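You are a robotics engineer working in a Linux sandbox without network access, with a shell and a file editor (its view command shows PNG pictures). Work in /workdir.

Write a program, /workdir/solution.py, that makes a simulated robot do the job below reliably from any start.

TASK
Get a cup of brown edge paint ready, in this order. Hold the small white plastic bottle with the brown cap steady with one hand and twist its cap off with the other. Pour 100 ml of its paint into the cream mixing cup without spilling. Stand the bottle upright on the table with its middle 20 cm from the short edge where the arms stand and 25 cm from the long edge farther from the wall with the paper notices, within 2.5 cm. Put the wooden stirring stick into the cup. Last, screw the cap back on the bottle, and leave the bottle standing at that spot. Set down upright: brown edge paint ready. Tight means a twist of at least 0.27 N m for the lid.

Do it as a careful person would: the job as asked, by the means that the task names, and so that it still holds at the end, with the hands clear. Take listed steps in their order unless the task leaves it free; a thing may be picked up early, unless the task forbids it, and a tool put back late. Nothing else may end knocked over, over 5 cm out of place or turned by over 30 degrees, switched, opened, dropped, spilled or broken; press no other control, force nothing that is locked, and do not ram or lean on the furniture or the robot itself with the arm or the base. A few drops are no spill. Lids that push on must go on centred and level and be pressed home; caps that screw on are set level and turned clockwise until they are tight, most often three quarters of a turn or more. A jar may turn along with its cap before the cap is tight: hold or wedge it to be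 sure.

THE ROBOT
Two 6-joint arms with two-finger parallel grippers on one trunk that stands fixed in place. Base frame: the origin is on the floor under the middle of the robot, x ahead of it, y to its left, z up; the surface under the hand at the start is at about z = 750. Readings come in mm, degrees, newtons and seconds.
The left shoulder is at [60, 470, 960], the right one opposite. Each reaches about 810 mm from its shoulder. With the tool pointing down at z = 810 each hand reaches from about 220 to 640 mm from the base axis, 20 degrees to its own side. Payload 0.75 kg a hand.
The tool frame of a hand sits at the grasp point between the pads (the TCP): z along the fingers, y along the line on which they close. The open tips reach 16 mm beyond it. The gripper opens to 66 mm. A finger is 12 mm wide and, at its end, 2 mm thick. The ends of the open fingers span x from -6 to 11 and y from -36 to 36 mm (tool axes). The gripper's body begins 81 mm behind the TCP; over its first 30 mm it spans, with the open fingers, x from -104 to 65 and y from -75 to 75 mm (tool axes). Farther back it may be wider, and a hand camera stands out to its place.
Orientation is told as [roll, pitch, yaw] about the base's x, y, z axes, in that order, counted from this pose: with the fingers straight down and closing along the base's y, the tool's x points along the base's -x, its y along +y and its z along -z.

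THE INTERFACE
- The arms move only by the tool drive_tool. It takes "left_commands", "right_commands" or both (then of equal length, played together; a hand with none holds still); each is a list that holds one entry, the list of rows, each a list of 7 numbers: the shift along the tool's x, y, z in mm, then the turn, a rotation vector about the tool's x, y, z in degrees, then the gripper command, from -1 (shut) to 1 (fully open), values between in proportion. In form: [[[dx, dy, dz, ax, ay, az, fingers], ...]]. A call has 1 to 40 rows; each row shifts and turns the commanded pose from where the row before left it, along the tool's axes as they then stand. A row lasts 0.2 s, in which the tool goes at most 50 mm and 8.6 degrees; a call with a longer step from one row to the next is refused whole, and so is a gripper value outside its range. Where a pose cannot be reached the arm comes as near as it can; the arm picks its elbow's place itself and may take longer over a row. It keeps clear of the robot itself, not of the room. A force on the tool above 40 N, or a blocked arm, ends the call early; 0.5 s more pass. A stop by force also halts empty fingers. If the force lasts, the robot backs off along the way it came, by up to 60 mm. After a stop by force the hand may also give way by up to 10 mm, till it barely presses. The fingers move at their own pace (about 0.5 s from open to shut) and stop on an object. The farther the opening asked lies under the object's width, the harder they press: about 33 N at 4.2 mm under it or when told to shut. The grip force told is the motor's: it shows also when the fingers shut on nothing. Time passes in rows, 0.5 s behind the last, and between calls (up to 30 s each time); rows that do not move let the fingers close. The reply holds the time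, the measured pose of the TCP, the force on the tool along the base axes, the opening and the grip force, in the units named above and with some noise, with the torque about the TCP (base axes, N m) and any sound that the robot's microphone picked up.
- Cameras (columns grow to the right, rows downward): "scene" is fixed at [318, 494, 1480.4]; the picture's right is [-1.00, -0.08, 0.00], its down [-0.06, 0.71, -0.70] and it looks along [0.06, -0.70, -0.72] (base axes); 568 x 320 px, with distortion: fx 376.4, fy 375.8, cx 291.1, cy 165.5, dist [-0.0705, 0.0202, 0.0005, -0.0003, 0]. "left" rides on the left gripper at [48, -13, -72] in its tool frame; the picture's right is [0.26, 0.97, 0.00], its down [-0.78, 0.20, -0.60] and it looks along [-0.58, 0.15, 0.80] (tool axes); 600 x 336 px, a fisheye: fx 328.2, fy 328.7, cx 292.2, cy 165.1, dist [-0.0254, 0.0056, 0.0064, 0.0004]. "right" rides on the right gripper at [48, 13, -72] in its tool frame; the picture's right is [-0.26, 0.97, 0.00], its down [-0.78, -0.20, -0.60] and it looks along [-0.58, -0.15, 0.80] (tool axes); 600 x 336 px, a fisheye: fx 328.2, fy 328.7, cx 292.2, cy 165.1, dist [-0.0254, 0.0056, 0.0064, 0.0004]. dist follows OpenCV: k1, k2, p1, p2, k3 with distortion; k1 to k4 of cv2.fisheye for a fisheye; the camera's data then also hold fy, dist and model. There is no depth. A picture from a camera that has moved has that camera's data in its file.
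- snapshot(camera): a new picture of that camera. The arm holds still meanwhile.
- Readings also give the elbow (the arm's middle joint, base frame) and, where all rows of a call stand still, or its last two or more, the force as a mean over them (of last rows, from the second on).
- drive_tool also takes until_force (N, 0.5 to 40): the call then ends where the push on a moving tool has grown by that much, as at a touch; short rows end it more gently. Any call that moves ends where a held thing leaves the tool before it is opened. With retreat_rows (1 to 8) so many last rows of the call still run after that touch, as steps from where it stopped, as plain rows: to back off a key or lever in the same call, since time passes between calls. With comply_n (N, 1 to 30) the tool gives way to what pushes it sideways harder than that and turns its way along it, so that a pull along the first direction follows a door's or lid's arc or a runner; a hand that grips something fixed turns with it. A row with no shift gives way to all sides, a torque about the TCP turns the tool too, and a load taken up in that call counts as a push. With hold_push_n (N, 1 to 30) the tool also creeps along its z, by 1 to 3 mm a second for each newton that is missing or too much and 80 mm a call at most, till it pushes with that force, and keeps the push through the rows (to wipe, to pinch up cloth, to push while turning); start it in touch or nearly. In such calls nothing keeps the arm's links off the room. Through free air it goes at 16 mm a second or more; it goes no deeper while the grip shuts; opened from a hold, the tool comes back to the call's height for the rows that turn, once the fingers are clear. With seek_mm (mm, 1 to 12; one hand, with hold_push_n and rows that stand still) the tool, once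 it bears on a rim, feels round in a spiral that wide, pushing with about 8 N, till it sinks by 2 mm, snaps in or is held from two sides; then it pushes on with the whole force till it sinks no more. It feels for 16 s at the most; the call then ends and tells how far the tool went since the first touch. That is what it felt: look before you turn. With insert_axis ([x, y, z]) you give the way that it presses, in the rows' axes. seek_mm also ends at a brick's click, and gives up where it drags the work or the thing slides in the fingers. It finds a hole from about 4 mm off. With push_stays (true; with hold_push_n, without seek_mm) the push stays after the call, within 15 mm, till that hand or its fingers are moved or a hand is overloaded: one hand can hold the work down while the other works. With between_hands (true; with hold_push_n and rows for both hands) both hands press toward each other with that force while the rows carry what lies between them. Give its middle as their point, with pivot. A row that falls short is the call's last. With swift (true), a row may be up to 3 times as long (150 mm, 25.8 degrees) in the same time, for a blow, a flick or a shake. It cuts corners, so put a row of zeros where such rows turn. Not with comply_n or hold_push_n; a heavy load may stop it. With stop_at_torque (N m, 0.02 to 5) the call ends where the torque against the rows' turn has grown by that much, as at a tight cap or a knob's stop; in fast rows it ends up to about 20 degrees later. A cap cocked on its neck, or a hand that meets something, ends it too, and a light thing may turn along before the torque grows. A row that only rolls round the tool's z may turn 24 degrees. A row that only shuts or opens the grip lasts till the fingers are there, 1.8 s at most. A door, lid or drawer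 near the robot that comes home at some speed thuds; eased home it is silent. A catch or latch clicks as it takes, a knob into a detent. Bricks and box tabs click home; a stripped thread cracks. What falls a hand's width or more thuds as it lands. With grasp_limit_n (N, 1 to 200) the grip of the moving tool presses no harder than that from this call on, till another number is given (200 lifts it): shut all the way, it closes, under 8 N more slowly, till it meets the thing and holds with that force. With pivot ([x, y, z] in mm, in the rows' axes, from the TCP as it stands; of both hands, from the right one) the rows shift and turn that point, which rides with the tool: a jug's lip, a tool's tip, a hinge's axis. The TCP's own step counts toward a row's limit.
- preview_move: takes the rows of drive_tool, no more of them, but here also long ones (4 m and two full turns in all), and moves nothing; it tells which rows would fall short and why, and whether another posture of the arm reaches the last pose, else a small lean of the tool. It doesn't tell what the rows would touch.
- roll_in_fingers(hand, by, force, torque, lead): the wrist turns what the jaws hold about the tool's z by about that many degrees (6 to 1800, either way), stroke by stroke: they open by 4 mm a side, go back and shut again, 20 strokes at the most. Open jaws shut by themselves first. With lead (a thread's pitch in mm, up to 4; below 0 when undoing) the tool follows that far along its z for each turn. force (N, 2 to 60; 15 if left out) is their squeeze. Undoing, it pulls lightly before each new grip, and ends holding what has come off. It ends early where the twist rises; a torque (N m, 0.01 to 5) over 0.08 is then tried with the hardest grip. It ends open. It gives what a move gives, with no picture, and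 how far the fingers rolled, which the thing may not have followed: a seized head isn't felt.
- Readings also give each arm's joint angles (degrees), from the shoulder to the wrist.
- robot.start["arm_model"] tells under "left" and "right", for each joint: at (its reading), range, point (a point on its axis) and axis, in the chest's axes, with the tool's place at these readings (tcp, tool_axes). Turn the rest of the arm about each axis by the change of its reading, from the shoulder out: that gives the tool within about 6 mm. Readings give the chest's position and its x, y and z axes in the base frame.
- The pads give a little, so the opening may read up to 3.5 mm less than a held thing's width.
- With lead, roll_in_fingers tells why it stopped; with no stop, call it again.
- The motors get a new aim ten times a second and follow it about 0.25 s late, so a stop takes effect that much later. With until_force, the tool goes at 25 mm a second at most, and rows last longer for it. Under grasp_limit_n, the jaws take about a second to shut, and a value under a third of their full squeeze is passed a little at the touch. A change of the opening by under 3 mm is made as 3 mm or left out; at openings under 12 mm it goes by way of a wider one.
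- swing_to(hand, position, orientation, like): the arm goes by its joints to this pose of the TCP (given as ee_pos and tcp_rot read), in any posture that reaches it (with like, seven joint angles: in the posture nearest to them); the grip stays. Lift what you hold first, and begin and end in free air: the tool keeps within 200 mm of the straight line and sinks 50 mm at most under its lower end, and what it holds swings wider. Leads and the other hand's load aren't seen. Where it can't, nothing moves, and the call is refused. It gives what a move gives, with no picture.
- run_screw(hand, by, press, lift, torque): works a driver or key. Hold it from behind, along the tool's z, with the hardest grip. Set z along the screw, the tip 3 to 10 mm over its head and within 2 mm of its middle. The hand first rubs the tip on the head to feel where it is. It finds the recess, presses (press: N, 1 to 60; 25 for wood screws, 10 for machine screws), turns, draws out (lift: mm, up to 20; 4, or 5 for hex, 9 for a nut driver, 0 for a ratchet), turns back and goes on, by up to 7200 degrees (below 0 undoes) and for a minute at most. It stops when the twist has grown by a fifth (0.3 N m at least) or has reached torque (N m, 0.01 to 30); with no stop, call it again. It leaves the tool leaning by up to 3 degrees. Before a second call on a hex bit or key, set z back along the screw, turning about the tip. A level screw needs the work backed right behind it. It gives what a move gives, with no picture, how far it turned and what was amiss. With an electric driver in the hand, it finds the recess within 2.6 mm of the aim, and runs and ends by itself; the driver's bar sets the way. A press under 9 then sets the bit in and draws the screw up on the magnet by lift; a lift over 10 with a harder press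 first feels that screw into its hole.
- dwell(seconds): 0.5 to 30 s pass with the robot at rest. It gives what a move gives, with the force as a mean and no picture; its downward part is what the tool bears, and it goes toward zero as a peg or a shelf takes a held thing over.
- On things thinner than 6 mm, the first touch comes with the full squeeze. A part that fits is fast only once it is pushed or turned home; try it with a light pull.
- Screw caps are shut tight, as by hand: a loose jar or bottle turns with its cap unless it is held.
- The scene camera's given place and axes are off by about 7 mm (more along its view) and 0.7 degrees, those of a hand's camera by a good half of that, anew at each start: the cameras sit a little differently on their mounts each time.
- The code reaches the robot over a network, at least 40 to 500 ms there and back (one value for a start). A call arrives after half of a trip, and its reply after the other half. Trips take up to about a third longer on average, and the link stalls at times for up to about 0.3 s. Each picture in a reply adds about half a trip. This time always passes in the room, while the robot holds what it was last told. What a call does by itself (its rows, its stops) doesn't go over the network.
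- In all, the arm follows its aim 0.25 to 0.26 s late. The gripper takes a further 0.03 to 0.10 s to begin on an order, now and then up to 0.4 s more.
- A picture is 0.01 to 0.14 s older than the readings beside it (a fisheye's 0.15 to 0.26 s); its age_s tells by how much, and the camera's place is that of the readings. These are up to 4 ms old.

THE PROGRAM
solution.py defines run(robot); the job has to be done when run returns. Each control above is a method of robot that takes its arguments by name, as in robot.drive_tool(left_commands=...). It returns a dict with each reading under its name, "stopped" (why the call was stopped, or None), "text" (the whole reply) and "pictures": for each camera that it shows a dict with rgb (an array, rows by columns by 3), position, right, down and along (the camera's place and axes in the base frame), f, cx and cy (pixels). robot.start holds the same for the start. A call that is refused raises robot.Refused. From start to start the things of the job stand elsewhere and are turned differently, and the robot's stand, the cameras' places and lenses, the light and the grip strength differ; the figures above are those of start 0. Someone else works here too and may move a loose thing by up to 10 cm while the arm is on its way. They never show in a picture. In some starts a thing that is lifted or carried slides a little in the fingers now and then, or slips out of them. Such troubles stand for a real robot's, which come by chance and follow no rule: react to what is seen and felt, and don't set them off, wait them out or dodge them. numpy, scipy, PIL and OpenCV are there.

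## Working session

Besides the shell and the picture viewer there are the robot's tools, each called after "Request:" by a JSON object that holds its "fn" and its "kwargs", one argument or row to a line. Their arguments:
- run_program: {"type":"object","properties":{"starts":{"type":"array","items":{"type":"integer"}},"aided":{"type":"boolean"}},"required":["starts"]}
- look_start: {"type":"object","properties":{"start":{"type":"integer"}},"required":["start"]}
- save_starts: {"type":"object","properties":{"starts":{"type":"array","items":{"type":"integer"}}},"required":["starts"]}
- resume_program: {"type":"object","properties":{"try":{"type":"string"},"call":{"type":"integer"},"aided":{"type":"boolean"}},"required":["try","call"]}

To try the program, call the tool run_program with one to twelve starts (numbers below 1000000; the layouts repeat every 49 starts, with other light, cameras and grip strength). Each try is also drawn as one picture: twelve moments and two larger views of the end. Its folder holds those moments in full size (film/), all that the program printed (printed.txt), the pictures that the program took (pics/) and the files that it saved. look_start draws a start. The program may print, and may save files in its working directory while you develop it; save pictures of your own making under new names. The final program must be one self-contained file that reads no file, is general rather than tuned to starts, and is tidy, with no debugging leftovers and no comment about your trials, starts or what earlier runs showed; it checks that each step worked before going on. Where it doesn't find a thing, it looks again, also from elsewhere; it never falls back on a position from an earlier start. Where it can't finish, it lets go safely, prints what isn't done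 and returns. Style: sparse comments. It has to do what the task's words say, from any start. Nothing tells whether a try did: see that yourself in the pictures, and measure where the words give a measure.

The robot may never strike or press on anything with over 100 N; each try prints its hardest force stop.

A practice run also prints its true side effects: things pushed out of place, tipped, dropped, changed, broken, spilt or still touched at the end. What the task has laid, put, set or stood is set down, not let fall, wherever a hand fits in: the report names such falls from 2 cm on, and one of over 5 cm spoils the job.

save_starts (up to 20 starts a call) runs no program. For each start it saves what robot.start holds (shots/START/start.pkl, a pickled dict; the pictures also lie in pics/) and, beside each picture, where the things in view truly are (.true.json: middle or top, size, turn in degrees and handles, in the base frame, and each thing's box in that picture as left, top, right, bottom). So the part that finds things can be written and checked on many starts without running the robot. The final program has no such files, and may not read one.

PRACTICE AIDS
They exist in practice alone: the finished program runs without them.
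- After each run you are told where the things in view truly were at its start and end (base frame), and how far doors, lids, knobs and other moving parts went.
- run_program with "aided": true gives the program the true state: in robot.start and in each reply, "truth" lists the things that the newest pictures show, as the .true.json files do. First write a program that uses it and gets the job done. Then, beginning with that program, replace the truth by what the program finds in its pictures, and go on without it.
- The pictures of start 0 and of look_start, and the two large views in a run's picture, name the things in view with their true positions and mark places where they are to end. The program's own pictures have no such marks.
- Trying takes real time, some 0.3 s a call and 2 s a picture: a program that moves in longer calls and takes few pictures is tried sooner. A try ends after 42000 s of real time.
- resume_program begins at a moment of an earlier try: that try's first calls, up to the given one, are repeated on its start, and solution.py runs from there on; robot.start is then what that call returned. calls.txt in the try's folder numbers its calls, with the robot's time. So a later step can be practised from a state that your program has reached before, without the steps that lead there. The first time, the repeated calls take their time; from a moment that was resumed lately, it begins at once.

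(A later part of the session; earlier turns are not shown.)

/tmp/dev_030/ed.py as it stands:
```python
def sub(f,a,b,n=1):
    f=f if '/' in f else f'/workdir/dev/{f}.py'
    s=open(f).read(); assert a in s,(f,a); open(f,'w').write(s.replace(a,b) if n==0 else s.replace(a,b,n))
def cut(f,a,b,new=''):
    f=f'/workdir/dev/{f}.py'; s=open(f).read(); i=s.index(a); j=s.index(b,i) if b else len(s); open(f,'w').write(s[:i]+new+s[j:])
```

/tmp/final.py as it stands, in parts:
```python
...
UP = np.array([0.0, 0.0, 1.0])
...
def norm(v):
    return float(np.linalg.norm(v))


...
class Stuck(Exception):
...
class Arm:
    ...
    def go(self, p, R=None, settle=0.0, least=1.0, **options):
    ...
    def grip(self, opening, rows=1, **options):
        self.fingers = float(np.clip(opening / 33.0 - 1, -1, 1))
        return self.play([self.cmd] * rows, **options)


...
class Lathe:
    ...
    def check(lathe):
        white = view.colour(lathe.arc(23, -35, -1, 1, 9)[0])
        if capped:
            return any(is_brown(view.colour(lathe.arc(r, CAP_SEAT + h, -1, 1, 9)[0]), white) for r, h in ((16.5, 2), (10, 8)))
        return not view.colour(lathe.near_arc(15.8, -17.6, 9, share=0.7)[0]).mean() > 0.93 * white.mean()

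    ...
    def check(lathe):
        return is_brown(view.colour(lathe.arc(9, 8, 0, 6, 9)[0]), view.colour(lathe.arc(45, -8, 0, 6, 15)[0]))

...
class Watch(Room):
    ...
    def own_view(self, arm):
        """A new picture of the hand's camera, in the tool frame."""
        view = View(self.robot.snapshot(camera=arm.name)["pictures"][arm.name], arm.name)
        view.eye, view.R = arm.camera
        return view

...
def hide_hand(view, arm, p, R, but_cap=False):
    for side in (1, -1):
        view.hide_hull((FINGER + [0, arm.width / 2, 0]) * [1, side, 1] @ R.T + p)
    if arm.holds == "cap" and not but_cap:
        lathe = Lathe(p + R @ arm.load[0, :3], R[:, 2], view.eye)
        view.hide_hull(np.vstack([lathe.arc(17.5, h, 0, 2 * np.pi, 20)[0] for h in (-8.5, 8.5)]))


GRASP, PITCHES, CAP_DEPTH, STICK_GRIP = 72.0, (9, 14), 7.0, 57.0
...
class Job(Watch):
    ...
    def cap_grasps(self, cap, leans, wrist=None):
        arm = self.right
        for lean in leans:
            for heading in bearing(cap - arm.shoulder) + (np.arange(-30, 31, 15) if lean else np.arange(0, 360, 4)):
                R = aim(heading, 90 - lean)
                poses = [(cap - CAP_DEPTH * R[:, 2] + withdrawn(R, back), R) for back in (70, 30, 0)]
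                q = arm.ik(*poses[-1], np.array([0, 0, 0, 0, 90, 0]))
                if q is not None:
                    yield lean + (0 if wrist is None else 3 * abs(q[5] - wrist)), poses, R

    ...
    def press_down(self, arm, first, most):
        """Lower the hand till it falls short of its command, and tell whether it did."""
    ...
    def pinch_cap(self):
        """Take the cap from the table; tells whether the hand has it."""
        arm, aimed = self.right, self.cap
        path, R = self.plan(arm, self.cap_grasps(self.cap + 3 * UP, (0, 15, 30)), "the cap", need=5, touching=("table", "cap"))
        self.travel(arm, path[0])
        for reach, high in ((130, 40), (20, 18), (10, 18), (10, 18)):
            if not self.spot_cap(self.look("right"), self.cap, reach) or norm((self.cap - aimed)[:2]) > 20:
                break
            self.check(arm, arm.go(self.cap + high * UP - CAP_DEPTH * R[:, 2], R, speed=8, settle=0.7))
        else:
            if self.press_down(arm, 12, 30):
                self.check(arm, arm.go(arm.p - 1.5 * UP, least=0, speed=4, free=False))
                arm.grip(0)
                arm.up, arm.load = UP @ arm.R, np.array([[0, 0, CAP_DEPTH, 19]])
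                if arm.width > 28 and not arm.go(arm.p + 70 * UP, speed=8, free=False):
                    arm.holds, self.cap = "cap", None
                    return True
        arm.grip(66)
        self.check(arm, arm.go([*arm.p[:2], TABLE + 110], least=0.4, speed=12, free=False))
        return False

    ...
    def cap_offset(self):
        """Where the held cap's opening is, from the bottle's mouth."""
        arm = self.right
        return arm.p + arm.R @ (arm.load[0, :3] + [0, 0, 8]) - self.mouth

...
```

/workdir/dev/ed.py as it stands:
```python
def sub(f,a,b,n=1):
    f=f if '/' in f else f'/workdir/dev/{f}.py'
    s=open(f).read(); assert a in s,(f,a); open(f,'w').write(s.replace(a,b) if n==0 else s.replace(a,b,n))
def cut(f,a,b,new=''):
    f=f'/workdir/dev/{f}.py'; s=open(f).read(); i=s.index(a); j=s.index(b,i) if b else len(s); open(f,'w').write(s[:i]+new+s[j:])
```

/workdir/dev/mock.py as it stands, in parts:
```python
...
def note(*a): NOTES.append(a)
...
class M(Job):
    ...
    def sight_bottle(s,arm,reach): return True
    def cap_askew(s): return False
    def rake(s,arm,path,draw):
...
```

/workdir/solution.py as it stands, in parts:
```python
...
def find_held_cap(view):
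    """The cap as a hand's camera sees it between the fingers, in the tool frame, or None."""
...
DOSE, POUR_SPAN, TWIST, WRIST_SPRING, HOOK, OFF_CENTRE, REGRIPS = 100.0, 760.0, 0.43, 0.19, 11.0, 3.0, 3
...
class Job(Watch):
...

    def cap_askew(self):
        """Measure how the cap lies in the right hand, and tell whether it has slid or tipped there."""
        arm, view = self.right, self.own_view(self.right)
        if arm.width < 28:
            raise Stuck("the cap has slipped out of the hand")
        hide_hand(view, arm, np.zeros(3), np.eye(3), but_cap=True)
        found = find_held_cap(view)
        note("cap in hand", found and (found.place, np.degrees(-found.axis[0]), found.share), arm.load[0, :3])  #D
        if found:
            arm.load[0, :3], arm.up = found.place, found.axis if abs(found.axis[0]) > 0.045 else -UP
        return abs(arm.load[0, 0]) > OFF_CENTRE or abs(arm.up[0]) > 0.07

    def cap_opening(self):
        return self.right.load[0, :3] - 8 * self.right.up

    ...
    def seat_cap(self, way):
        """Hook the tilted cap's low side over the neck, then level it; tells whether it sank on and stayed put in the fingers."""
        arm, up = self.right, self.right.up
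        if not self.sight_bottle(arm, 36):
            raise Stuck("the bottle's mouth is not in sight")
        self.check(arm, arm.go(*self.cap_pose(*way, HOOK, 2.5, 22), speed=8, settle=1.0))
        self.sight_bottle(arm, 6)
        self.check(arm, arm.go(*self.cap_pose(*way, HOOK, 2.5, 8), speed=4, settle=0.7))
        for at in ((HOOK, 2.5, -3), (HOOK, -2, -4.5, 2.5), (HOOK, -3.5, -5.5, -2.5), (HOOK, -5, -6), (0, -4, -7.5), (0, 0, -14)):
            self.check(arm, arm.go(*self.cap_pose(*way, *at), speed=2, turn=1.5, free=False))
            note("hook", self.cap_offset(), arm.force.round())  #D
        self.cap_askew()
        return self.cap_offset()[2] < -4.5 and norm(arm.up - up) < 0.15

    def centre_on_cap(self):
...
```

View /workdir/view/a.png

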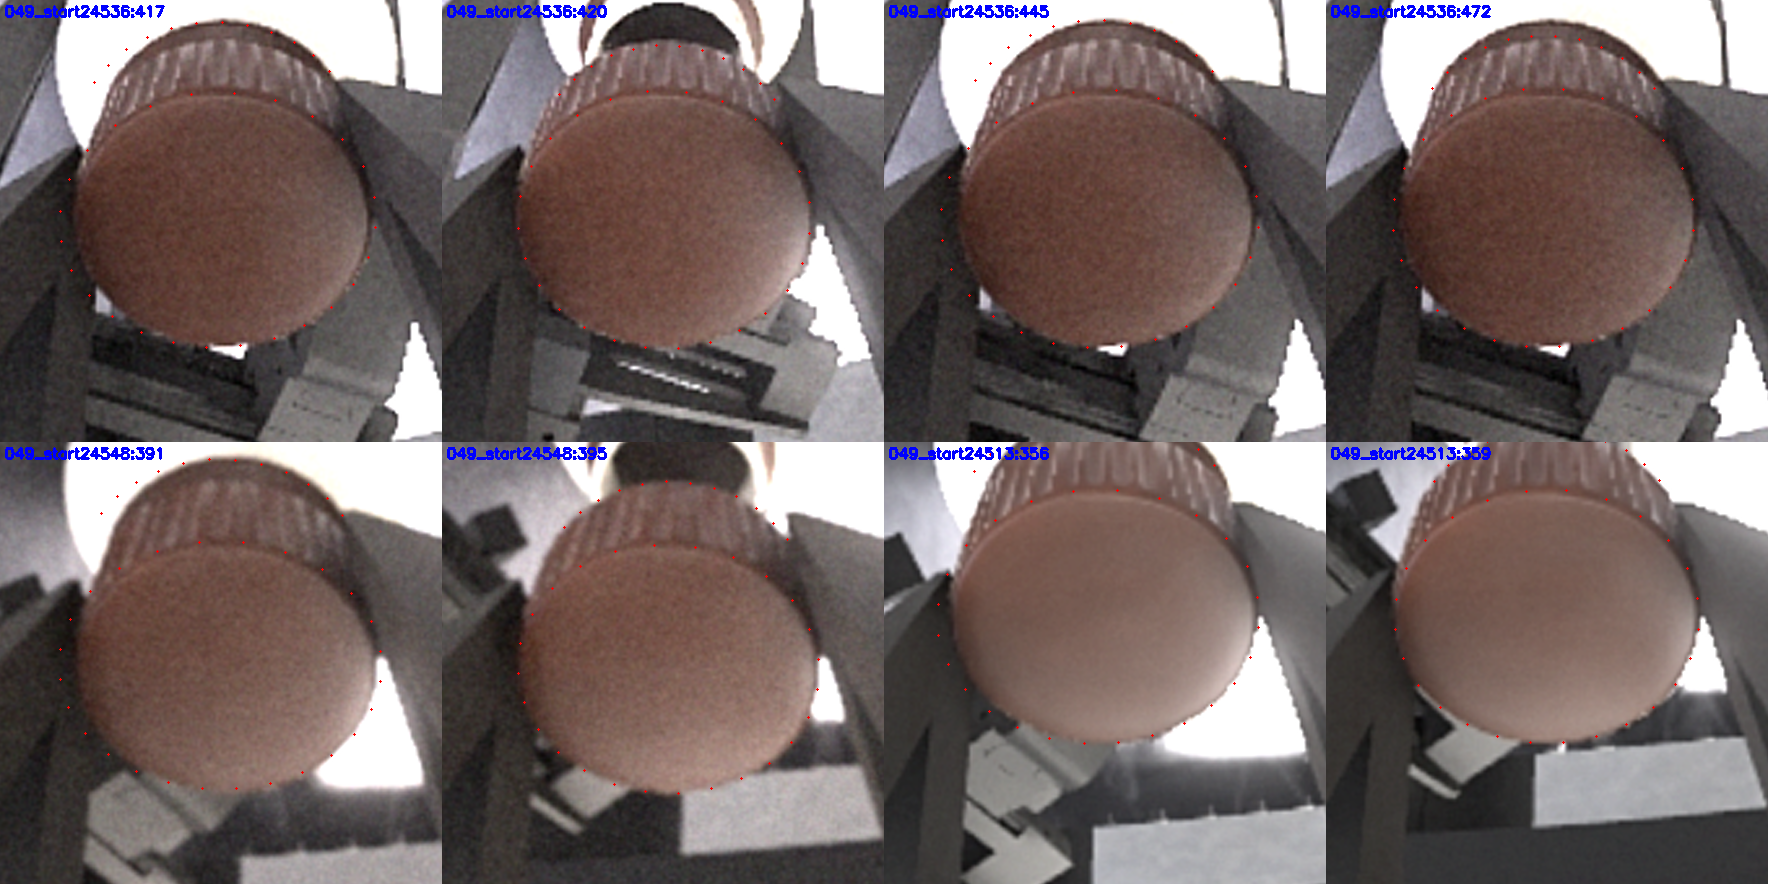

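```bash
cd /workdir; python - <<'E'
import sys; sys.path.insert(0,'dev')
from ed import *
cut('finish','''    def cap_askew(self):''','''    def cap_opening(self):''','''    def held_cap(self):
        arm, view = self.right, self.own_view(self.right)
        if arm.width < 28:
            raise Stuck("the cap has slipped out of the hand")
        hide_hand(view, arm, np.zeros(3), np.eye(3), but_cap=True)
        return find_held_cap(view)

    def cap_askew(self):
        """Measure how the cap lies in the right hand, and tell whether it has slid or tipped there."""
        arm, found = self.right, self.held_cap()
        note("cap in hand", found and (found.place, np.degrees(-found.axis[0]), found.share), arm.load[0, :3])  #D
        if found:
            arm.load[0, :3], arm.up = found.place, found.axis if abs(found.axis[0]) > 0.045 else -UP
        return abs(arm.load[0, 0]) > OFF_CENTRE or arm.load[0, 2] > CAP_DEPTH + 6 or abs(arm.up[0]) > 0.07

''')
sub('finish','''        arm, up = self.right, self.right.up
''','''        arm = self.right
''')
sub('finish','''        self.cap_askew()
        return self.cap_offset()[2] < -4.5 and norm(arm.up - up) < 0.15
''','''        found = self.held_cap()
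        note("seated", found and (found.place, np.degrees(-found.axis[0])))  #D
        return self.cap_offset()[2] < -4.5 and not (found and norm(found.axis - arm.up) > 0.25)
''')
sub('finish','''            if self.press_down(arm, 12, 30):
                self.check(arm, arm.go(arm.p - 1.5 * UP, least=0, speed=4, free=False))
                arm.grip(0)
                arm.up''','''            if self.press_down(arm, 17, 32):
                self.check(arm, arm.go(arm.p - 1.5 * UP, least=0, speed=4, free=False))
                arm.grip(0)
                arm.up''')
sub('mock','def cap_askew(s): return False','def held_cap(s): return None')
E
grep -hE "down " runs/049_start24536/notes.txt runs/049_start24548/notes.txt | cut -c1-100 | tail -32; export OMP_NUM_THREADS=1; python dev/mock.py "[13,36,0]" 0 | cut -c1-200; python dev/final.py; wc solution.py; python -m pyflakes solution.py 2>&1 | head; grep -n "#" solution.py
```

```text
#219 276s down 24 [  1.9   0.2 -19.9] [23. 12. 10.]
#234 299s down 13 [  1.2  -0.6 -10.9] [-1. -0. 13.]
#235 300s down 16 [  1.2  -0.5 -11. ] [ 1. -4. 24.]
#242 315s down 12 [  0.1  -0.6 -11.8] [3. 3. 4.]
#243 316s down 15 [ -0.8  -0.2 -14.6] [ -8. -12.   6.]
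#244 317s down 18 [ -0.6   0.3 -17.9] [-10. -13.   6.]
#245 318s down 21 [  0.    0.6 -19.8] [4. 6. 4.]
#246 320s down 24 [  0.1   0.6 -19.9] [-10. -16.   8.]
#263 347s down 13 [ 0.3 -0.6 -9.6] [-8. 12. 10.]
#264 348s down 16 [ 0.7 -1.1 -9.6] [-12.  17.  14.]
#316 410s down 12 [ -1.2  -0.7 -15.6] [5. 3. 5.]
#317 412s down 15 [  4.4   1.4 -13.9] [-2. -2.  3.]
#318 413s down 18 [  1.2  -0.2 -20.2] [25. 11.  8.]
#319 414s down 21 [  0.9  -0.3 -20. ] [ 1. -2. 10.]
#320 415s down 24 [  1.3   0.2 -20.3] [18.  7. 12.]
#445 590s down 6 [ 0.1 -1.  -0.1] [-8. 16. 12.]
#187 259s down 20 [ -0.4  -2.9 -12.9] [-9. 16. 11.]
#209 290s down 13 [ -0.5   1.1 -10.4] [-16.  13.  13.]
#210 291s down 16 [ -0.4   1.  -10.4] [-13.  13.  14.]
#230 320s down 13 [ -0.2   0.2 -10.2] [-13.  10.  10.]
#231 322s down 16 [  0.2   0.1 -10.4] [-6.  7. 14.]
#253 360s down 12 [ -1.4  -1.7 -13.1] [5. 2. 5.]
#254 361s down 15 [ -1.2  -1.5 -15.2] [-21.  -8.   5.]
#255 362s down 18 [  1.5   0.2 -17. ] [-4. -1.  4.]
#256 364s down 21 [  0.4  -0.5 -18.9] [12.  7. 10.]
#257 365s down 24 [  0.5  -0.4 -18.9] [ 7.  3. 11.]
#296 412s down 12 [ -1.3  -0.2 -12.9] [6. 3. 5.]
#297 413s down 15 [ -2.3  -0.7 -17.5] [-25. -13.   4.]
#298 414s down 18 [ -2.1  -0.6 -17.6] [-17. -10.   7.]
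#299 415s down 21 [ -1.6  -0.4 -17.9] [-26. -13.  10.]
#300 417s down 24 [ -0.8  -0.1 -17.9] [-18. -10.  12.]
#403 568s down 6 [3.5 0.4 0.3] [-8. 16. 12.]
13  5 | P:24,21/40(285, 210, 20) CARRY:24/24 stick:66/11 RAKEr:0/0
36  5 | P:24,22/40(315, 210, 14) CARRY:39/25 RAKEl:0/0
0  5 | P:24,20/40(315, 210, 12) CARRY:34/25
unused defs []
unused attrs set()
unused globals set()
2202 lines; longest 155
  2202  13776 109017 solution.py
python3.13: No module named pyflakes
278:        # Rows cannot take the wrist through straight.
437:# An outline is (points, tangents, points just inside, kinds); a kind tells what the edge looks like.
560:# The bottle's heights count from its mouth, the cup's from its rim, the cap's from its middle.
738:        # The ribs of the wall end where the smooth top begins.
848:        # Seen toward the robot, the steel mirrors the dark platform, so that edge may be the darker side.
899:        # Beyond the strip of table that the job uses lie other things, to be passed well above.
903:            # The robot keeps its own distance from the platform, going by its readings.
920:        # After a setback, other ways and narrower ones are tried, too.
1234:                # From over the table, the shelf below it stays out of sight.
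1268:            # A thing that was shifted meanwhile may have been taken for an error of the arm.
1371:            # The hand's pitch on the bottle stays till that stands at its spot, so it has to suit the spot, too.
1670:            # The height is better known from the arm than from the apparent size.
1731:            # The paint is thick: what it has yet to give at this tilt is some seconds' flow.
2087:            # A cap that only lies on the rim wanders off as it turns.
```

Request:
{"fn": "run_program", "kwargs": {
  "starts": [29405,29406,29409,29410,29411,29414,29415,29416,29421,29422,29436,29448]
}}

```text
start 29405: the program ran to its end; ended at 556 s after 327 calls; force stops 0; side effects: none; picture: runs/050_start29405/film.png
truly, at the start (base frame, mm): brown paint bottle middle [378.0, -8.0, 824.0], turned 40.0 degrees; mixing cup middle [474.0, 25.0, 795.0], turned -97.0 degrees; steel table top [830.0, -220.0, 750.0], turned -90.0 degrees; stirring stick middle [279.0, 87.0, 752.0], turned -144.0 degrees; lid middle [378.0, -8.0, 893.0], turned 40.0 degrees; leather tab middle [399.0, -224.0, 751.0], turned -45.0 degrees; leather tab middle [339.0, -272.0, 751.0], turned -40.0 degrees; leather tab middle [246.0, -286.0, 751.0], turned -66.0 degrees; leather tab middle [270.0, -297.0, 751.0], turned -68.0 degrees; leather tab middle [224.0, -293.0, 751.0], turned -88.0 degrees; leather tab middle [347.0, -286.0, 753.0], turned -79.0 degrees; leather tab middle [382.0, -270.0, 754.0], turned 33.0 degrees; leather tab middle [370.0, -275.0, 752.0], turned 75.0 degrees; leather tab middle [419.0, -258.0, 758.0], turned 1.0 degrees; leather tab middle [416.0, -268.0, 756.0], turned -33.0 degrees; leather tab middle [409.0, -277.0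, 757.0], turned 5.0 degrees
truly, at the end (base frame, mm): brown paint bottle middle [401.0, -88.0, 824.0], turned 47.0 degrees; mixing cup middle [474.0, 25.0, 795.0], turned -97.0 degrees; steel table top [830.0, -220.0, 750.0], turned -90.0 degrees; stirring stick middle [491.0, 26.0, 819.0], turned -177.0 degrees; pink paint box flap middle [264.0, -452.0, 807.0], turned to -0.0 degrees (shut 0.0, open 115.0); edge paint box middle [260.0, -494.0, 788.0], turned -95.0 degrees; pink box roller middle [258.0, -524.0, 794.0], turned to 0.0 degrees (shut 0.0, open 360.0); round bamboo stand middle [274.0, -498.0, 759.0], turned -90.0 degrees; leather tab middle [240.0, -368.0, 751.0], turned -58.0 degrees; leather tab middle [321.0, -375.0, 760.0], turned -30.0 degrees; leather tab middle [325.0, -418.0, 755.0], turned -63.0 degrees; leather tab middle [319.0, -396.0, 754.0], turned -45.0 degrees; leather tab middle [332.0, -376.0, 758.0], turned 3.0 degrees; leather tab middle [343.0, -399.0, 759.0], turned -43.0 degrees; leather tab middle [323.0, -382.0, 753.0], turned -13.0 degrees; leather tab middle [329.0, -378.0, 755.0], turned -7.0 degrees
truly, parts that move: pink paint box flap turns from 0 (shut) to 115 (open) degrees: -0 at the start, -0 to -0 on the way, -0 at the end; pink box roller turns from 0 (shut) to 360 (open) degrees: 0 at the start, 0 to 0 on the way, 0 at the end
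Brown edge paint ready: 96 ml in the cup, the cap turned to 0.47 N m, the bottle 5 mm from its spot.

start 29406: the program ran to its end; ended at 446 s after 311 calls; force stops 0; side effects: none; picture: runs/050_start29406/film.png
truly, at the start (base frame, mm): brown paint bottle middle [497.0, -129.0, 824.0], turned 71.0 degrees; mixing cup middle [539.0, -27.0, 795.0], turned 63.0 degrees; steel table top [830.0, -220.0, 750.0], turned -90.0 degrees; stirring stick middle [280.0, 69.0, 752.0], turned -45.0 degrees; lid middle [497.0, -129.0, 893.0], turned 70.0 degrees; leather tab middle [419.0, -258.0, 758.0], turned 1.0 degrees; leather tab middle [409.0, -277.0, 757.0], turned 5.0 degrees; leather tab middle [416.0, -268.0, 756.0], turned -33.0 degrees; leather tab middle [382.0, -270.0, 754.0], turned 33.0 degrees; leather tab middle [378.0, -317.0, 761.0], turned 74.0 degrees; leather tab middle [408.0, -299.0, 758.0], turned -36.0 degrees; leather tab middle [414.0, -295.0, 757.0], turned 11.0 degrees; leather tab middle [445.0, -270.0, 758.0], turned -39.0 degrees; leather tab middle [370.0, -275.0, 752.0], turned 75.0 degrees; leather tab middle [420.0, -292.0, 755.0], turned -1.0 degrees; leather tab middle [399.0, -224.0, 751.0], turned -45.0 degrees
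truly, at the end (base frame, mm): brown paint bottle middle [405.0, -90.0, 824.0], turned 69.0 degrees; mixing cup middle [539.0, -27.0, 795.0], turned 63.0 degrees; steel table top [830.0, -220.0, 750.0], turned -90.0 degrees; stirring stick middle [555.0, -33.0, 819.0], turned -20.0 degrees; pink paint box flap middle [264.0, -452.0, 807.0], turned to -0.0 degrees (shut 0.0, open 115.0); edge paint box middle [260.0, -494.0, 788.0], turned -95.0 degrees; pink box roller middle [258.0, -524.0, 794.0], turned to 0.0 degrees (shut 0.0, open 360.0); round bamboo stand middle [274.0, -498.0, 759.0], turned -90.0 degrees; leather tab middle [240.0, -368.0, 751.0], turned -58.0 degrees; leather tab middle [325.0, -418.0, 755.0], turned -63.0 degrees; leather tab middle [321.0, -375.0, 760.0], turned -30.0 degrees; leather tab middle [319.0, -396.0, 754.0], turned -45.0 degrees; leather tab middle [332.0, -376.0, 758.0], turned 3.0 degrees; leather tab middle [343.0, -399.0, 759.0], turned -43.0 degrees; leather tab middle [323.0, -382.0, 753.0], turned -13.0 degrees; leather tab middle [334.0, -406.0, 752.0], turned 20.0 degrees
truly, parts that move: pink paint box flap turns from 0 (shut) to 115 (open) degrees: -0 at the start, -0 to -0 on the way, -0 at the end; pink box roller turns from 0 (shut) to 360 (open) degrees: 0 at the start, 0 to 0 on the way, 0 at the end
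Brown edge paint ready: 97 ml in the cup, the cap turned to 0.49 N m, the bottle 4 mm from its spot.

start 29409: the program ran to its end; ended at 486 s after 283 calls; force stops 0; side effects: none; picture: runs/050_start29409/film.png
truly, at the start (base frame, mm): brown paint bottle middle [367.0, -65.0, 824.0], turned -109.0 degrees; mixing cup middle [591.0, -82.0, 795.0], turned 139.0 degrees; steel table top [880.0, -220.0, 750.0], turned -90.0 degrees; stirring stick middle [353.0, 70.0, 752.0], turned 154.0 degrees; lid middle [367.0, -65.0, 893.0], turned -109.0 degrees; leather tab middle [428.0, -317.0, 761.0], turned 74.0 degrees; leather tab middle [435.0, -340.0, 763.0], turned 6.0 degrees; leather tab middle [412.0, -342.0, 761.0], turned -64.0 degrees; leather tab middle [438.0, -325.0, 759.0], turned -56.0 degrees; leather tab middle [458.0, -299.0, 758.0], turned -36.0 degrees; leather tab middle [459.0, -277.0, 757.0], turned 5.0 degrees; leather tab middle [397.0, -286.0, 753.0], turned -79.0 degrees; leather tab middle [432.0, -270.0, 754.0], turned 33.0 degrees; leather tab middle [420.0, -275.0, 752.0], turned 75.0 degrees; leather tab middle [464.0, -295.0, 757.0], turned 11.0 degrees; leather tab middle [469.0, -258.0, 758.0], turned 1.0 degrees
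truly, at the end (base frame, mm): brown paint bottle middle [454.0, -93.0, 824.0], turned -118.0 degrees; mixing cup middle [591.0, -82.0, 795.0], turned 139.0 degrees; stirring stick middle [606.0, -90.0, 819.0], turned -28.0 degrees; pink paint box flap middle [314.0, -452.0, 807.0], turned to -0.0 degrees (shut 0.0, open 115.0); edge paint box middle [310.0, -494.0, 788.0], turned -95.0 degrees; pink box roller middle [308.0, -524.0, 794.0], turned to 0.0 degrees (shut 0.0, open 360.0); leather tab middle [290.0, -368.0, 751.0], turned -58.0 degrees; round bamboo stand middle [324.0, -498.0, 759.0], turned -90.0 degrees; leather tab middle [371.0, -375.0, 760.0], turned -30.0 degrees; leather tab middle [369.0, -396.0, 754.0], turned -45.0 degrees; leather tab middle [375.0, -418.0, 755.0], turned -63.0 degrees; leather tab middle [274.0, -293.0, 751.0], turned -88.0 degrees; leather tab middle [373.0, -382.0, 753.0], turned -13.0 degrees; leather tab middle [382.0, -376.0, 758.0], turned 3.0 degrees; leather tab middle [384.0, -406.0, 752.0], turned 20.0 degrees; leather tab middle [393.0, -399.0, 759.0], turned -43.0 degrees
truly, parts that move: pink paint box flap turns from 0 (shut) to 115 (open) degrees: -0 at the start, -0 to -0 on the way, -0 at the end; pink box roller turns from 0 (shut) to 360 (open) degrees: 0 at the start, 0 to 0 on the way, 0 at the end
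Brown edge paint ready: 99 ml in the cup, the cap turned to 0.48 N m, the bottle 1 mm from its spot.

start 29410: the program ran to its end; ended at 458 s after 309 calls; force stops 1, the hardest at 40 N; side effects: none; picture: runs/050_start29410/film.png
truly, at the start (base frame, mm): brown paint bottle middle [383.0, -108.0, 824.0], turned -20.0 degrees; mixing cup middle [558.0, 114.0, 795.0], turned -79.0 degrees; steel table top [830.0, -170.0, 750.0], turned -90.0 degrees; stirring stick middle [427.0, 165.0, 752.0], turned 154.0 degrees; lid middle [383.0, -108.0, 893.0], turned -20.0 degrees; leather tab middle [339.0, -222.0, 751.0], turned -40.0 degrees; leather tab middle [399.0, -174.0, 751.0], turned -45.0 degrees; leather tab middle [382.0, -220.0, 754.0], turned 33.0 degrees; leather tab middle [347.0, -236.0, 753.0], turned -79.0 degrees; leather tab middle [370.0, -225.0, 752.0], turned 75.0 degrees; leather tab middle [419.0, -208.0, 758.0], turned 1.0 degrees; leather tab middle [409.0, -227.0, 757.0], turned 5.0 degrees; leather tab middle [416.0, -218.0, 756.0], turned -33.0 degrees; leather tab middle [378.0, -267.0, 761.0], turned 74.0 degrees; leather tab middle [365.0, -248.0, 751.0], turned -96.0 degrees; leather tab middle [426.0, -203.0, 753.0], turned 3.0 degrees
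truly, at the end (base frame, mm): brown paint bottle middle [403.0, -42.0, 824.0], turned -19.0 degrees; mixing cup middle [558.0, 114.0, 795.0], turned -79.0 degrees; steel table top [830.0, -170.0, 750.0], turned -90.0 degrees; stirring stick middle [557.0, 130.0, 819.0], turned 91.0 degrees; pink paint box flap middle [264.0, -402.0, 807.0], turned to -0.0 degrees (shut 0.0, open 115.0); pink box roller middle [258.0, -474.0, 794.0], turned to 0.0 degrees (shut 0.0, open 360.0); edge paint box middle [260.0, -444.0, 788.0], turned -95.0 degrees; round bamboo stand middle [274.0, -448.0, 759.0], turned -90.0 degrees; leather tab middle [325.0, -368.0, 755.0], turned -63.0 degrees; leather tab middle [344.0, -386.0, 755.0], turned -35.0 degrees; leather tab middle [360.0, -394.0, 761.0], turned 11.0 degrees; leather tab middle [240.0, -318.0, 751.0], turned -58.0 degrees; leather tab middle [319.0, -346.0, 754.0], turned -45.0 degrees; leather tab middle [339.0, -373.0, 752.0], turned 10.0 degrees; leather tab middle [321.0, -325.0, 760.0], turned -30.0 degrees; leather tab middle [334.0, -356.0, 752.0], turned 20.0 degrees
truly, parts that move: pink paint box flap turns from 0 (shut) to 115 (open) degrees: -0 at the start, -0 to -0 on the way, -0 at the end; pink box roller turns from 0 (shut) to 360 (open) degrees: 0 at the start, 0 to 0 on the way, 0 at the end
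Brown edge paint ready: 101 ml in the cup, the cap turned to 0.47 N m, the bottle 5 mm from its spot.

start 29411: the program ran to its end; ended at 392 s after 269 calls; force stops 0; side effects: none; picture: runs/050_start29411/film.png
truly, at the start (base frame, mm): brown paint bottle middle [309.0, -221.0, 824.0], turned 82.0 degrees; mixing cup middle [511.0, -94.0, 795.0], turned 21.0 degrees; steel table top [830.0, -220.0, 750.0], turned -90.0 degrees; stirring stick middle [346.0, 121.0, 752.0], turned 144.0 degrees; lid middle [309.0, -221.0, 893.0], turned 82.0 degrees; leather tab middle [378.0, -317.0, 761.0], turned 74.0 degrees; leather tab middle [385.0, -340.0, 763.0], turned 6.0 degrees; leather tab middle [362.0, -342.0, 761.0], turned -64.0 degrees; leather tab middle [388.0, -325.0, 759.0], turned -56.0 degrees; leather tab middle [379.0, -334.0, 758.0], turned 43.0 degrees; leather tab middle [408.0, -299.0, 758.0], turned -36.0 degrees; leather tab middle [341.0, -344.0, 758.0], turned 54.0 degrees; pink paint box flap middle [264.0, -452.0, 807.0], turned to -0.0 degrees (shut 0.0, open 115.0); leather tab middle [358.0, -348.0, 756.0], turned 25.0 degrees; leather tab middle [409.0, -277.0, 757.0], turned 5.0 degrees; leather tab middle [414.0, -295.0, 757.0], turned 11.0 degrees
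truly, at the end (base frame, mm): brown paint bottle middle [403.0, -94.0, 824.0], turned 131.0 degrees; mixing cup middle [511.0, -94.0, 795.0], turned 21.0 degrees; stirring stick middle [527.0, -100.0, 819.0], turned -19.0 degrees; pink paint box flap middle [264.0, -452.0, 807.0], turned to -0.0 degrees (shut 0.0, open 115.0); pink box roller middle [258.0, -524.0, 794.0], turned to 0.0 degrees (shut 0.0, open 360.0); edge paint box middle [260.0, -494.0, 788.0], turned -95.0 degrees; round bamboo stand middle [274.0, -498.0, 759.0], turned -90.0 degrees; leather tab middle [240.0, -368.0, 751.0], turned -58.0 degrees; leather tab middle [325.0, -418.0, 755.0], turned -63.0 degrees; leather tab middle [319.0, -396.0, 754.0], turned -45.0 degrees; leather tab middle [321.0, -375.0, 760.0], turned -30.0 degrees; leather tab middle [344.0, -436.0, 755.0], turned -35.0 degrees; leather tab middle [343.0, -399.0, 759.0], turned -43.0 degrees; leather tab middle [332.0, -376.0, 758.0], turned 3.0 degrees; leather tab middle [339.0, -423.0, 752.0], turned 10.0 degrees; leather tab middle [334.0, -406.0, 752.0], turned 20.0 degrees
truly, parts that move: pink paint box flap turns from 0 (shut) to 115 (open) degrees: -0 at the start, -0 to -0 on the way, -0 at the end; pink box roller turns from 0 (shut) to 360 (open) degrees: 0 at the start, 0 to 0 on the way, 0 at the end
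Brown edge paint ready: 100 ml in the cup, the cap turned to 0.47 N m, the bottle 3 mm from its spot.

start 29414: the program ran to its end; ended at 446 s after 303 calls; force stops 0; side effects: none; picture: runs/050_start29414/film.png
truly, at the start (base frame, mm): brown paint bottle middle [420.0, -157.0, 824.0], turned -49.0 degrees; mixing cup middle [453.0, 43.0, 795.0], turned 40.0 degrees; steel table top [830.0, -220.0, 750.0], turned -90.0 degrees; stirring stick middle [240.0, 23.0, 752.0], turned 75.0 degrees; lid middle [420.0, -157.0, 893.0], turned -49.0 degrees; leather tab middle [399.0, -224.0, 751.0], turned -45.0 degrees; leather tab middle [339.0, -273.0, 751.0], turned -40.0 degrees; leather tab middle [382.0, -270.0, 754.0], turned 33.0 degrees; leather tab middle [370.0, -275.0, 752.0], turned 75.0 degrees; leather tab middle [419.0, -258.0, 758.0], turned 1.0 degrees; leather tab middle [347.0, -286.0, 753.0], turned -79.0 degrees; leather tab middle [416.0, -268.0, 756.0], turned -33.0 degrees; leather tab middle [409.0, -277.0, 757.0], turned 5.0 degrees; leather tab middle [426.0, -254.0, 753.0], turned 3.0 degrees; leather tab middle [246.0, -286.0, 751.0], turned -66.0 degrees; leather tab middle [270.0, -297.0, 751.0], turned -68.0 degrees
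truly, at the end (base frame, mm): brown paint bottle middle [405.0, -86.0, 824.0], turned -40.0 degrees; mixing cup middle [453.0, 43.0, 795.0], turned 40.0 degrees; stirring stick middle [456.0, 59.0, 820.0], turned 68.0 degrees; pink paint box flap middle [264.0, -452.0, 807.0], turned to -0.0 degrees (shut 0.0, open 115.0); edge paint box middle [260.0, -494.0, 788.0], turned -95.0 degrees; pink box roller middle [258.0, -524.0, 794.0], turned to 0.0 degrees (shut 0.0, open 360.0); round bamboo stand middle [274.0, -499.0, 759.0], turned -90.0 degrees; leather tab middle [240.0, -368.0, 751.0], turned -58.0 degrees; leather tab middle [325.0, -418.0, 755.0], turned -63.0 degrees; leather tab middle [319.0, -396.0, 754.0], turned -45.0 degrees; leather tab middle [321.0, -375.0, 760.0], turned -30.0 degrees; leather tab middle [343.0, -399.0, 759.0], turned -43.0 degrees; leather tab middle [332.0, -376.0, 758.0], turned 3.0 degrees; leather tab middle [344.0, -436.0, 755.0], turned -35.0 degrees; leather tab middle [323.0, -382.0, 753.0], turned -13.0 degrees; leather tab middle [334.0, -406.0, 752.0], turned 20.0 degrees
truly, parts that move: pink paint box flap turns from 0 (shut) to 115 (open) degrees: -0 at the start, -0 to -0 on the way, -0 at the end; pink box roller turns from 0 (shut) to 360 (open) degrees: 0 at the start, 0 to 0 on the way, 0 at the end
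Brown edge paint ready: 99 ml in the cup, the cap turned to 0.48 N m, the bottle 3 mm from its spot.

start 29415: the program ran to its end; ended at 445 s after 296 calls; force stops 0; side effects: none; picture: runs/050_start29415/film.png
truly, at the start (base frame, mm): brown paint bottle middle [307.0, -112.0, 824.0], turned 148.0 degrees; mixing cup middle [384.0, 34.0, 795.0], turned 3.0 degrees; steel table top [830.0, -220.0, 750.0], turned -90.0 degrees; stirring stick middle [266.0, 78.0, 752.0], turned -140.0 degrees; lid middle [307.0, -112.0, 893.0], turned 148.0 degrees; leather tab middle [399.0, -224.0, 751.0], turned -45.0 degrees; leather tab middle [339.0, -272.0, 751.0], turned -40.0 degrees; leather tab middle [382.0, -270.0, 754.0], turned 33.0 degrees; leather tab middle [370.0, -275.0, 752.0], turned 75.0 degrees; leather tab middle [419.0, -258.0, 758.0], turned 1.0 degrees; leather tab middle [347.0, -286.0, 753.0], turned -79.0 degrees; leather tab middle [416.0, -268.0, 756.0], turned -33.0 degrees; leather tab middle [409.0, -277.0, 757.0], turned 5.0 degrees; leather tab middle [426.0, -253.0, 753.0], turned 3.0 degrees; leather tab middle [365.0, -298.0, 751.0], turned -96.0 degrees; leather tab middle [270.0, -297.0, 751.0], turned -68.0 degrees
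truly, at the end (base frame, mm): brown paint bottle middle [404.0, -91.0, 824.0], turned -162.0 degrees; mixing cup middle [401.0, 69.0, 795.0], turned -2.0 degrees; steel table top [830.0, -220.0, 750.0], turned -90.0 degrees; stirring stick middle [415.0, 79.0, 819.0], turned 36.0 degrees; pink paint box flap middle [264.0, -452.0, 807.0], turned to -0.0 degrees (shut 0.0, open 115.0); pink box roller middle [258.0, -524.0, 794.0], turned to 0.0 degrees (shut 0.0, open 360.0); edge paint box middle [260.0, -494.0, 788.0], turned -95.0 degrees; round bamboo stand middle [274.0, -498.0, 759.0], turned -90.0 degrees; leather tab middle [240.0, -368.0, 751.0], turned -58.0 degrees; leather tab middle [325.0, -418.0, 755.0], turned -63.0 degrees; leather tab middle [319.0, -396.0, 754.0], turned -45.0 degrees; leather tab middle [321.0, -375.0, 760.0], turned -30.0 degrees; leather tab middle [344.0, -436.0, 755.0], turned -35.0 degrees; leather tab middle [343.0, -399.0, 759.0], turned -43.0 degrees; leather tab middle [339.0, -423.0, 752.0], turned 10.0 degrees; leather tab middle [334.0, -406.0, 752.0], turned 20.0 degrees
truly, parts that move: pink paint box flap turns from 0 (shut) to 115 (open) degrees: -0 at the start, -0 to -0 on the way, -0 at the end; pink box roller turns from 0 (shut) to 360 (open) degrees: 0 at the start, 0 to 0 on the way, 0 at the end
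Brown edge paint ready: 101 ml in the cup, the cap turned to 0.48 N m, the bottle 2 mm from its spot.

start 29416: the program ran to its end; ended at 621 s after 354 calls; force stops 0; side effects: none; picture: runs/050_start29416/film.png
truly, at the start (base frame, mm): brown paint bottle middle [512.0, -105.0, 824.0], turned 172.0 degrees; mixing cup middle [583.0, -4.0, 795.0], turned -179.0 degrees; steel table top [830.0, -220.0, 750.0], turned -90.0 degrees; stirring stick middle [323.0, 89.0, 752.0], turned -82.0 degrees; lid middle [512.0, -105.0, 893.0], turned 172.0 degrees; leather tab middle [399.0, -224.0, 751.0], turned -45.0 degrees; leather tab middle [339.0, -272.0, 751.0], turned -40.0 degrees; leather tab middle [382.0, -270.0, 754.0], turned 33.0 degrees; leather tab middle [419.0, -258.0, 758.0], turned 1.0 degrees; leather tab middle [370.0, -275.0, 752.0], turned 75.0 degrees; leather tab middle [347.0, -286.0, 753.0], turned -79.0 degrees; leather tab middle [416.0, -268.0, 756.0], turned -33.0 degrees; leather tab middle [409.0, -277.0, 757.0], turned 5.0 degrees; leather tab middle [426.0, -253.0, 753.0], turned 3.0 degrees; leather tab middle [246.0, -286.0, 751.0], turned -66.0 degrees; leather tab middle [365.0, -298.0, 751.0], turned -96.0 degrees
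truly, at the end (base frame, mm): brown paint bottle middle [403.0, -91.0, 824.0], turned 139.0 degrees; mixing cup middle [583.0, -4.0, 795.0], turned -179.0 degrees; steel table top [830.0, -220.0, 750.0], turned -90.0 degrees; stirring stick middle [598.0, -11.0, 819.0], turned 156.0 degrees; pink paint box flap middle [264.0, -452.0, 807.0], turned to -0.0 degrees (shut 0.0, open 115.0); pink box roller middle [258.0, -524.0, 794.0], turned to 0.0 degrees (shut 0.0, open 360.0); edge paint box middle [260.0, -494.0, 788.0], turned -95.0 degrees; round bamboo stand middle [274.0, -498.0, 759.0], turned -90.0 degrees; leather tab middle [240.0, -368.0, 751.0], turned -58.0 degrees; leather tab middle [325.0, -418.0, 755.0], turned -63.0 degrees; leather tab middle [319.0, -396.0, 754.0], turned -45.0 degrees; leather tab middle [321.0, -375.0, 760.0], turned -30.0 degrees; leather tab middle [344.0, -436.0, 755.0], turned -35.0 degrees; leather tab middle [343.0, -399.0, 759.0], turned -43.0 degrees; leather tab middle [332.0, -376.0, 758.0], turned 3.0 degrees; leather tab middle [339.0, -423.0, 752.0], turned 10.0 degrees
truly, parts that move: pink paint box flap turns from 0 (shut) to 115 (open) degrees: -0 at the start, -0 to -0 on the way, -0 at the end; pink box roller turns from 0 (shut) to 360 (open) degrees: 0 at the start, 0 to 0 on the way, 0 at the end
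Brown edge paint ready: 102 ml in the cup, the cap turned to 0.45 N m, the bottle 5 mm from its spot.

start 29421: the program ran to its end; ended at 588 s after 353 calls; force stops 0; side effects: none; picture: runs/050_start29421/film.png
truly, at the start (base frame, mm): brown paint bottle middle [305.0, -244.0, 824.0], turned -84.0 degrees; mixing cup middle [568.0, -48.0, 795.0], turned -126.0 degrees; steel table top [830.0, -270.0, 750.0], turned -90.0 degrees; stirring stick middle [369.0, -68.0, 752.0], turned -165.0 degrees; lid middle [305.0, -244.0, 893.0], turned -84.0 degrees; pink paint box flap middle [264.0, -502.0, 807.0], turned to -0.0 degrees (shut 0.0, open 115.0); leather tab middle [378.0, -367.0, 761.0], turned 74.0 degrees; leather tab middle [362.0, -392.0, 761.0], turned -64.0 degrees; leather tab middle [347.0, -336.0, 753.0], turned -79.0 degrees; leather tab middle [341.0, -394.0, 758.0], turned 54.0 degrees; leather tab middle [339.0, -322.0, 751.0], turned -40.0 degrees; leather tab middle [270.0, -347.0, 751.0], turned -68.0 degrees; leather tab middle [385.0, -390.0, 763.0], turned 6.0 degrees; leather tab middle [321.0, -425.0, 760.0], turned -30.0 degrees; leather tab middle [370.0, -325.0, 752.0], turned 75.0 degrees; leather tab middle [246.0, -336.0, 751.0], turned -66.0 degrees
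truly, at the end (base frame, mm): brown paint bottle middle [407.0, -140.0, 824.0], turned -63.0 degrees; mixing cup middle [568.0, -48.0, 795.0], turned -126.0 degrees; steel table top [830.0, -270.0, 750.0], turned -90.0 degrees; stirring stick middle [582.0, -58.0, 819.0], turned -36.0 degrees; pink paint box flap middle [264.0, -502.0, 807.0], turned to -0.0 degrees (shut 0.0, open 115.0); edge paint box middle [260.0, -544.0, 788.0], turned -95.0 degrees; pink box roller middle [258.0, -574.0, 794.0], turned to 0.0 degrees (shut 0.0, open 360.0); leather tab middle [240.0, -418.0, 751.0], turned -58.0 degrees; leather tab middle [321.0, -425.0, 760.0], turned -30.0 degrees; leather tab middle [319.0, -446.0, 754.0], turned -45.0 degrees; leather tab middle [332.0, -426.0, 758.0], turned 3.0 degrees; leather tab middle [325.0, -468.0, 755.0], turned -63.0 degrees; leather tab middle [323.0, -432.0, 753.0], turned -13.0 degrees; leather tab middle [224.0, -343.0, 751.0], turned -88.0 degrees; round bamboo stand middle [274.0, -548.0, 759.0], turned -90.0 degrees; leather tab middle [343.0, -449.0, 759.0], turned -43.0 degrees
truly, parts that move: pink paint box flap turns from 0 (shut) to 115 (open) degrees: -0 at the start, -0 to -0 on the way, -0 at the end; pink box roller turns from 0 (shut) to 360 (open) degrees: 0 at the start, 0 to 0 on the way, 0 at the end
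Brown edge paint ready: 101 ml in the cup, the cap turned to 0.44 N m, the bottle 1 mm from its spot.

start 29422: the program ran to its end; ended at 441 s after 296 calls; force stops 0; side effects: none; picture: runs/050_start29422/film.png
truly, at the start (base frame, mm): brown paint bottle middle [407.0, -119.0, 824.0], turned -34.0 degrees; mixing cup middle [558.0, -101.0, 795.0], turned 178.0 degrees; steel table top [880.0, -220.0, 750.0], turned -90.0 degrees; stirring stick middle [338.0, 65.0, 752.0], turned 11.0 degrees; lid middle [407.0, -119.0, 893.0], turned -34.0 degrees; leather tab middle [389.0, -272.0, 751.0], turned -40.0 degrees; leather tab middle [397.0, -286.0, 753.0], turned -79.0 degrees; leather tab middle [420.0, -275.0, 752.0], turned 75.0 degrees; leather tab middle [432.0, -270.0, 754.0], turned 33.0 degrees; leather tab middle [428.0, -317.0, 761.0], turned 74.0 degrees; leather tab middle [459.0, -277.0, 757.0], turned 5.0 degrees; leather tab middle [415.0, -298.0, 751.0], turned -96.0 degrees; leather tab middle [469.0, -258.0, 758.0], turned 1.0 degrees; leather tab middle [412.0, -342.0, 761.0], turned -64.0 degrees; leather tab middle [466.0, -268.0, 756.0], turned -33.0 degrees; leather tab middle [458.0, -299.0, 758.0], turned -36.0 degrees
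truly, at the end (base frame, mm): brown paint bottle middle [457.0, -93.0, 824.0], turned -13.0 degrees; mixing cup middle [558.0, -101.0, 795.0], turned 178.0 degrees; stirring stick middle [575.0, -104.0, 820.0], turned -2.0 degrees; pink paint box flap middle [314.0, -452.0, 807.0], turned to -0.0 degrees (shut 0.0, open 115.0); pink box roller middle [308.0, -524.0, 794.0], turned to 0.0 degrees (shut 0.0, open 360.0); edge paint box middle [310.0, -494.0, 788.0], turned -95.0 degrees; round bamboo stand middle [324.0, -498.0, 759.0], turned -90.0 degrees; leather tab middle [290.0, -368.0, 751.0], turned -58.0 degrees; leather tab middle [375.0, -418.0, 755.0], turned -63.0 degrees; leather tab middle [369.0, -396.0, 754.0], turned -45.0 degrees; leather tab middle [371.0, -375.0, 760.0], turned -30.0 degrees; leather tab middle [373.0, -382.0, 753.0], turned -13.0 degrees; leather tab middle [382.0, -376.0, 758.0], turned 3.0 degrees; leather tab middle [274.0, -293.0, 751.0], turned -88.0 degrees; leather tab middle [379.0, -378.0, 755.0], turned -7.0 degrees; leather tab middle [384.0, -406.0, 752.0], turned 20.0 degrees
truly, parts that move: pink paint box flap turns from 0 (shut) to 115 (open) degrees: -0 at the start, -0 to -0 on the way, -0 at the end; pink box roller turns from 0 (shut) to 360 (open) degrees: 0 at the start, 0 to 0 on the way, 0 at the end
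Brown edge paint ready: 100 ml in the cup, the cap turned to 0.45 N m, the bottle 6 mm from its spot.

start 29436: the program ran to its end; ended at 513 s after 292 calls; force stops 0; side effects: none; picture: runs/050_start29436/film.png
truly, at the start (base frame, mm): brown paint bottle middle [414.0, -121.0, 824.0], turned 23.0 degrees; mixing cup middle [492.0, 25.0, 795.0], turned 36.0 degrees; steel table top [880.0, -270.0, 750.0], turned -90.0 degrees; stirring stick middle [296.0, -141.0, 752.0], turned 51.0 degrees; lid middle [414.0, -121.0, 893.0], turned 23.0 degrees; leather tab middle [296.0, -336.0, 751.0], turned -66.0 degrees; leather tab middle [388.0, -323.0, 751.0], turned -40.0 degrees; leather tab middle [449.0, -274.0, 751.0], turned -45.0 degrees; leather tab middle [274.0, -343.0, 751.0], turned -88.0 degrees; leather tab middle [320.0, -347.0, 751.0], turned -68.0 degrees; leather tab middle [397.0, -336.0, 753.0], turned -79.0 degrees; leather tab middle [420.0, -325.0, 752.0], turned 75.0 degrees; leather tab middle [432.0, -320.0, 754.0], turned 33.0 degrees; leather tab middle [469.0, -308.0, 758.0], turned 1.0 degrees; leather tab middle [466.0, -318.0, 756.0], turned -33.0 degrees; leather tab middle [459.0, -327.0, 757.0], turned 5.0 degrees
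truly, at the end (base frame, mm): brown paint bottle middle [451.0, -141.0, 824.0], turned 26.0 degrees; mixing cup middle [492.0, 25.0, 795.0], turned 36.0 degrees; steel table top [880.0, -270.0, 750.0], turned -90.0 degrees; stirring stick middle [504.0, 36.0, 819.0], turned 44.0 degrees; pink paint box flap middle [314.0, -502.0, 807.0], turned to -0.0 degrees (shut 0.0, open 115.0); edge paint box middle [310.0, -544.0, 788.0], turned -95.0 degrees; pink box roller middle [308.0, -574.0, 794.0], turned to 0.0 degrees (shut 0.0, open 360.0); leather tab middle [290.0, -418.0, 751.0], turned -58.0 degrees; leather tab middle [274.0, -343.0, 751.0], turned -88.0 degrees; round bamboo stand middle [324.0, -549.0, 759.0], turned -90.0 degrees; leather tab middle [296.0, -336.0, 751.0], turned -66.0 degrees; leather tab middle [371.0, -425.0, 760.0], turned -30.0 degrees; leather tab middle [320.0, -347.0, 751.0], turned -68.0 degrees; leather tab middle [369.0, -446.0, 754.0], turned -45.0 degrees; leather tab middle [382.0, -426.0, 758.0], turned 3.0 degrees; leather tab middle [375.0, -468.0, 755.0], turned -63.0 degrees
truly, parts that move: pink paint box flap turns from 0 (shut) to 115 (open) degrees: -0 at the start, -0 to -0 on the way, -0 at the end; pink box roller turns from 0 (shut) to 360 (open) degrees: 0 at the start, 0 to 0 on the way, 0 at the end
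Brown edge paint ready: 101 ml in the cup, the cap turned to 0.44 N m, the bottle 1 mm from its spot.

start 29448: the program ran to its end; ended at 422 s after 298 calls; force stops 0; side effects: none; picture: runs/050_start29448/film.png
truly, at the start (base frame, mm): brown paint bottle middle [409.0, -125.0, 824.0], turned -77.0 degrees; mixing cup middle [634.0, 25.0, 795.0], turned -153.0 degrees; steel table top [830.0, -270.0, 750.0], turned -90.0 degrees; stirring stick middle [361.0, 53.0, 752.0], turned 47.0 degrees; lid middle [409.0, -125.0, 893.0], turned -77.0 degrees; leather tab middle [399.0, -274.0, 751.0], turned -45.0 degrees; leather tab middle [419.0, -308.0, 758.0], turned 1.0 degrees; leather tab middle [382.0, -320.0, 754.0], turned 33.0 degrees; leather tab middle [416.0, -318.0, 756.0], turned -33.0 degrees; leather tab middle [370.0, -325.0, 752.0], turned 75.0 degrees; leather tab middle [409.0, -327.0, 757.0], turned 5.0 degrees; leather tab middle [338.0, -323.0, 751.0], turned -40.0 degrees; leather tab middle [426.0, -304.0, 753.0], turned 3.0 degrees; leather tab middle [347.0, -336.0, 753.0], turned -79.0 degrees; leather tab middle [408.0, -322.0, 752.0], turned 15.0 degrees; leather tab middle [445.0, -320.0, 758.0], turned -39.0 degrees
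truly, at the end (base frame, mm): brown paint bottle middle [406.0, -143.0, 824.0], turned -83.0 degrees; mixing cup middle [634.0, 25.0, 795.0], turned -153.0 degrees; steel table top [830.0, -270.0, 750.0], turned -90.0 degrees; stirring stick middle [650.0, 29.0, 819.0], turned 14.0 degrees; pink paint box flap middle [264.0, -502.0, 807.0], turned to -0.0 degrees (shut 0.0, open 115.0); edge paint box middle [260.0, -544.0, 788.0], turned -95.0 degrees; pink box roller middle [258.0, -574.0, 794.0], turned to 0.0 degrees (shut 0.0, open 360.0); leather tab middle [240.0, -418.0, 751.0], turned -58.0 degrees; leather tab middle [321.0, -425.0, 760.0], turned -30.0 degrees; leather tab middle [319.0, -446.0, 754.0], turned -45.0 degrees; leather tab middle [332.0, -426.0, 758.0], turned 3.0 degrees; leather tab middle [325.0, -468.0, 755.0], turned -63.0 degrees; leather tab middle [323.0, -432.0, 753.0], turned -13.0 degrees; round bamboo stand middle [274.0, -549.0, 759.0], turned -90.0 degrees; leather tab middle [343.0, -449.0, 759.0], turned -43.0 degrees; leather tab middle [224.0, -343.0, 751.0], turned -88.0 degrees
truly, parts that move: pink paint box flap turns from 0 (shut) to 115 (open) degrees: -0 at the start, -0 to -0 on the way, -0 at the end; pink box roller turns from 0 (shut) to 360 (open) degrees: 0 at the start, 0 to 0 on the way, 0 at the end
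Brown edge paint ready: 105 ml in the cup, the cap turned to 0.47 N m, the bottle 1 mm from its spot.
```

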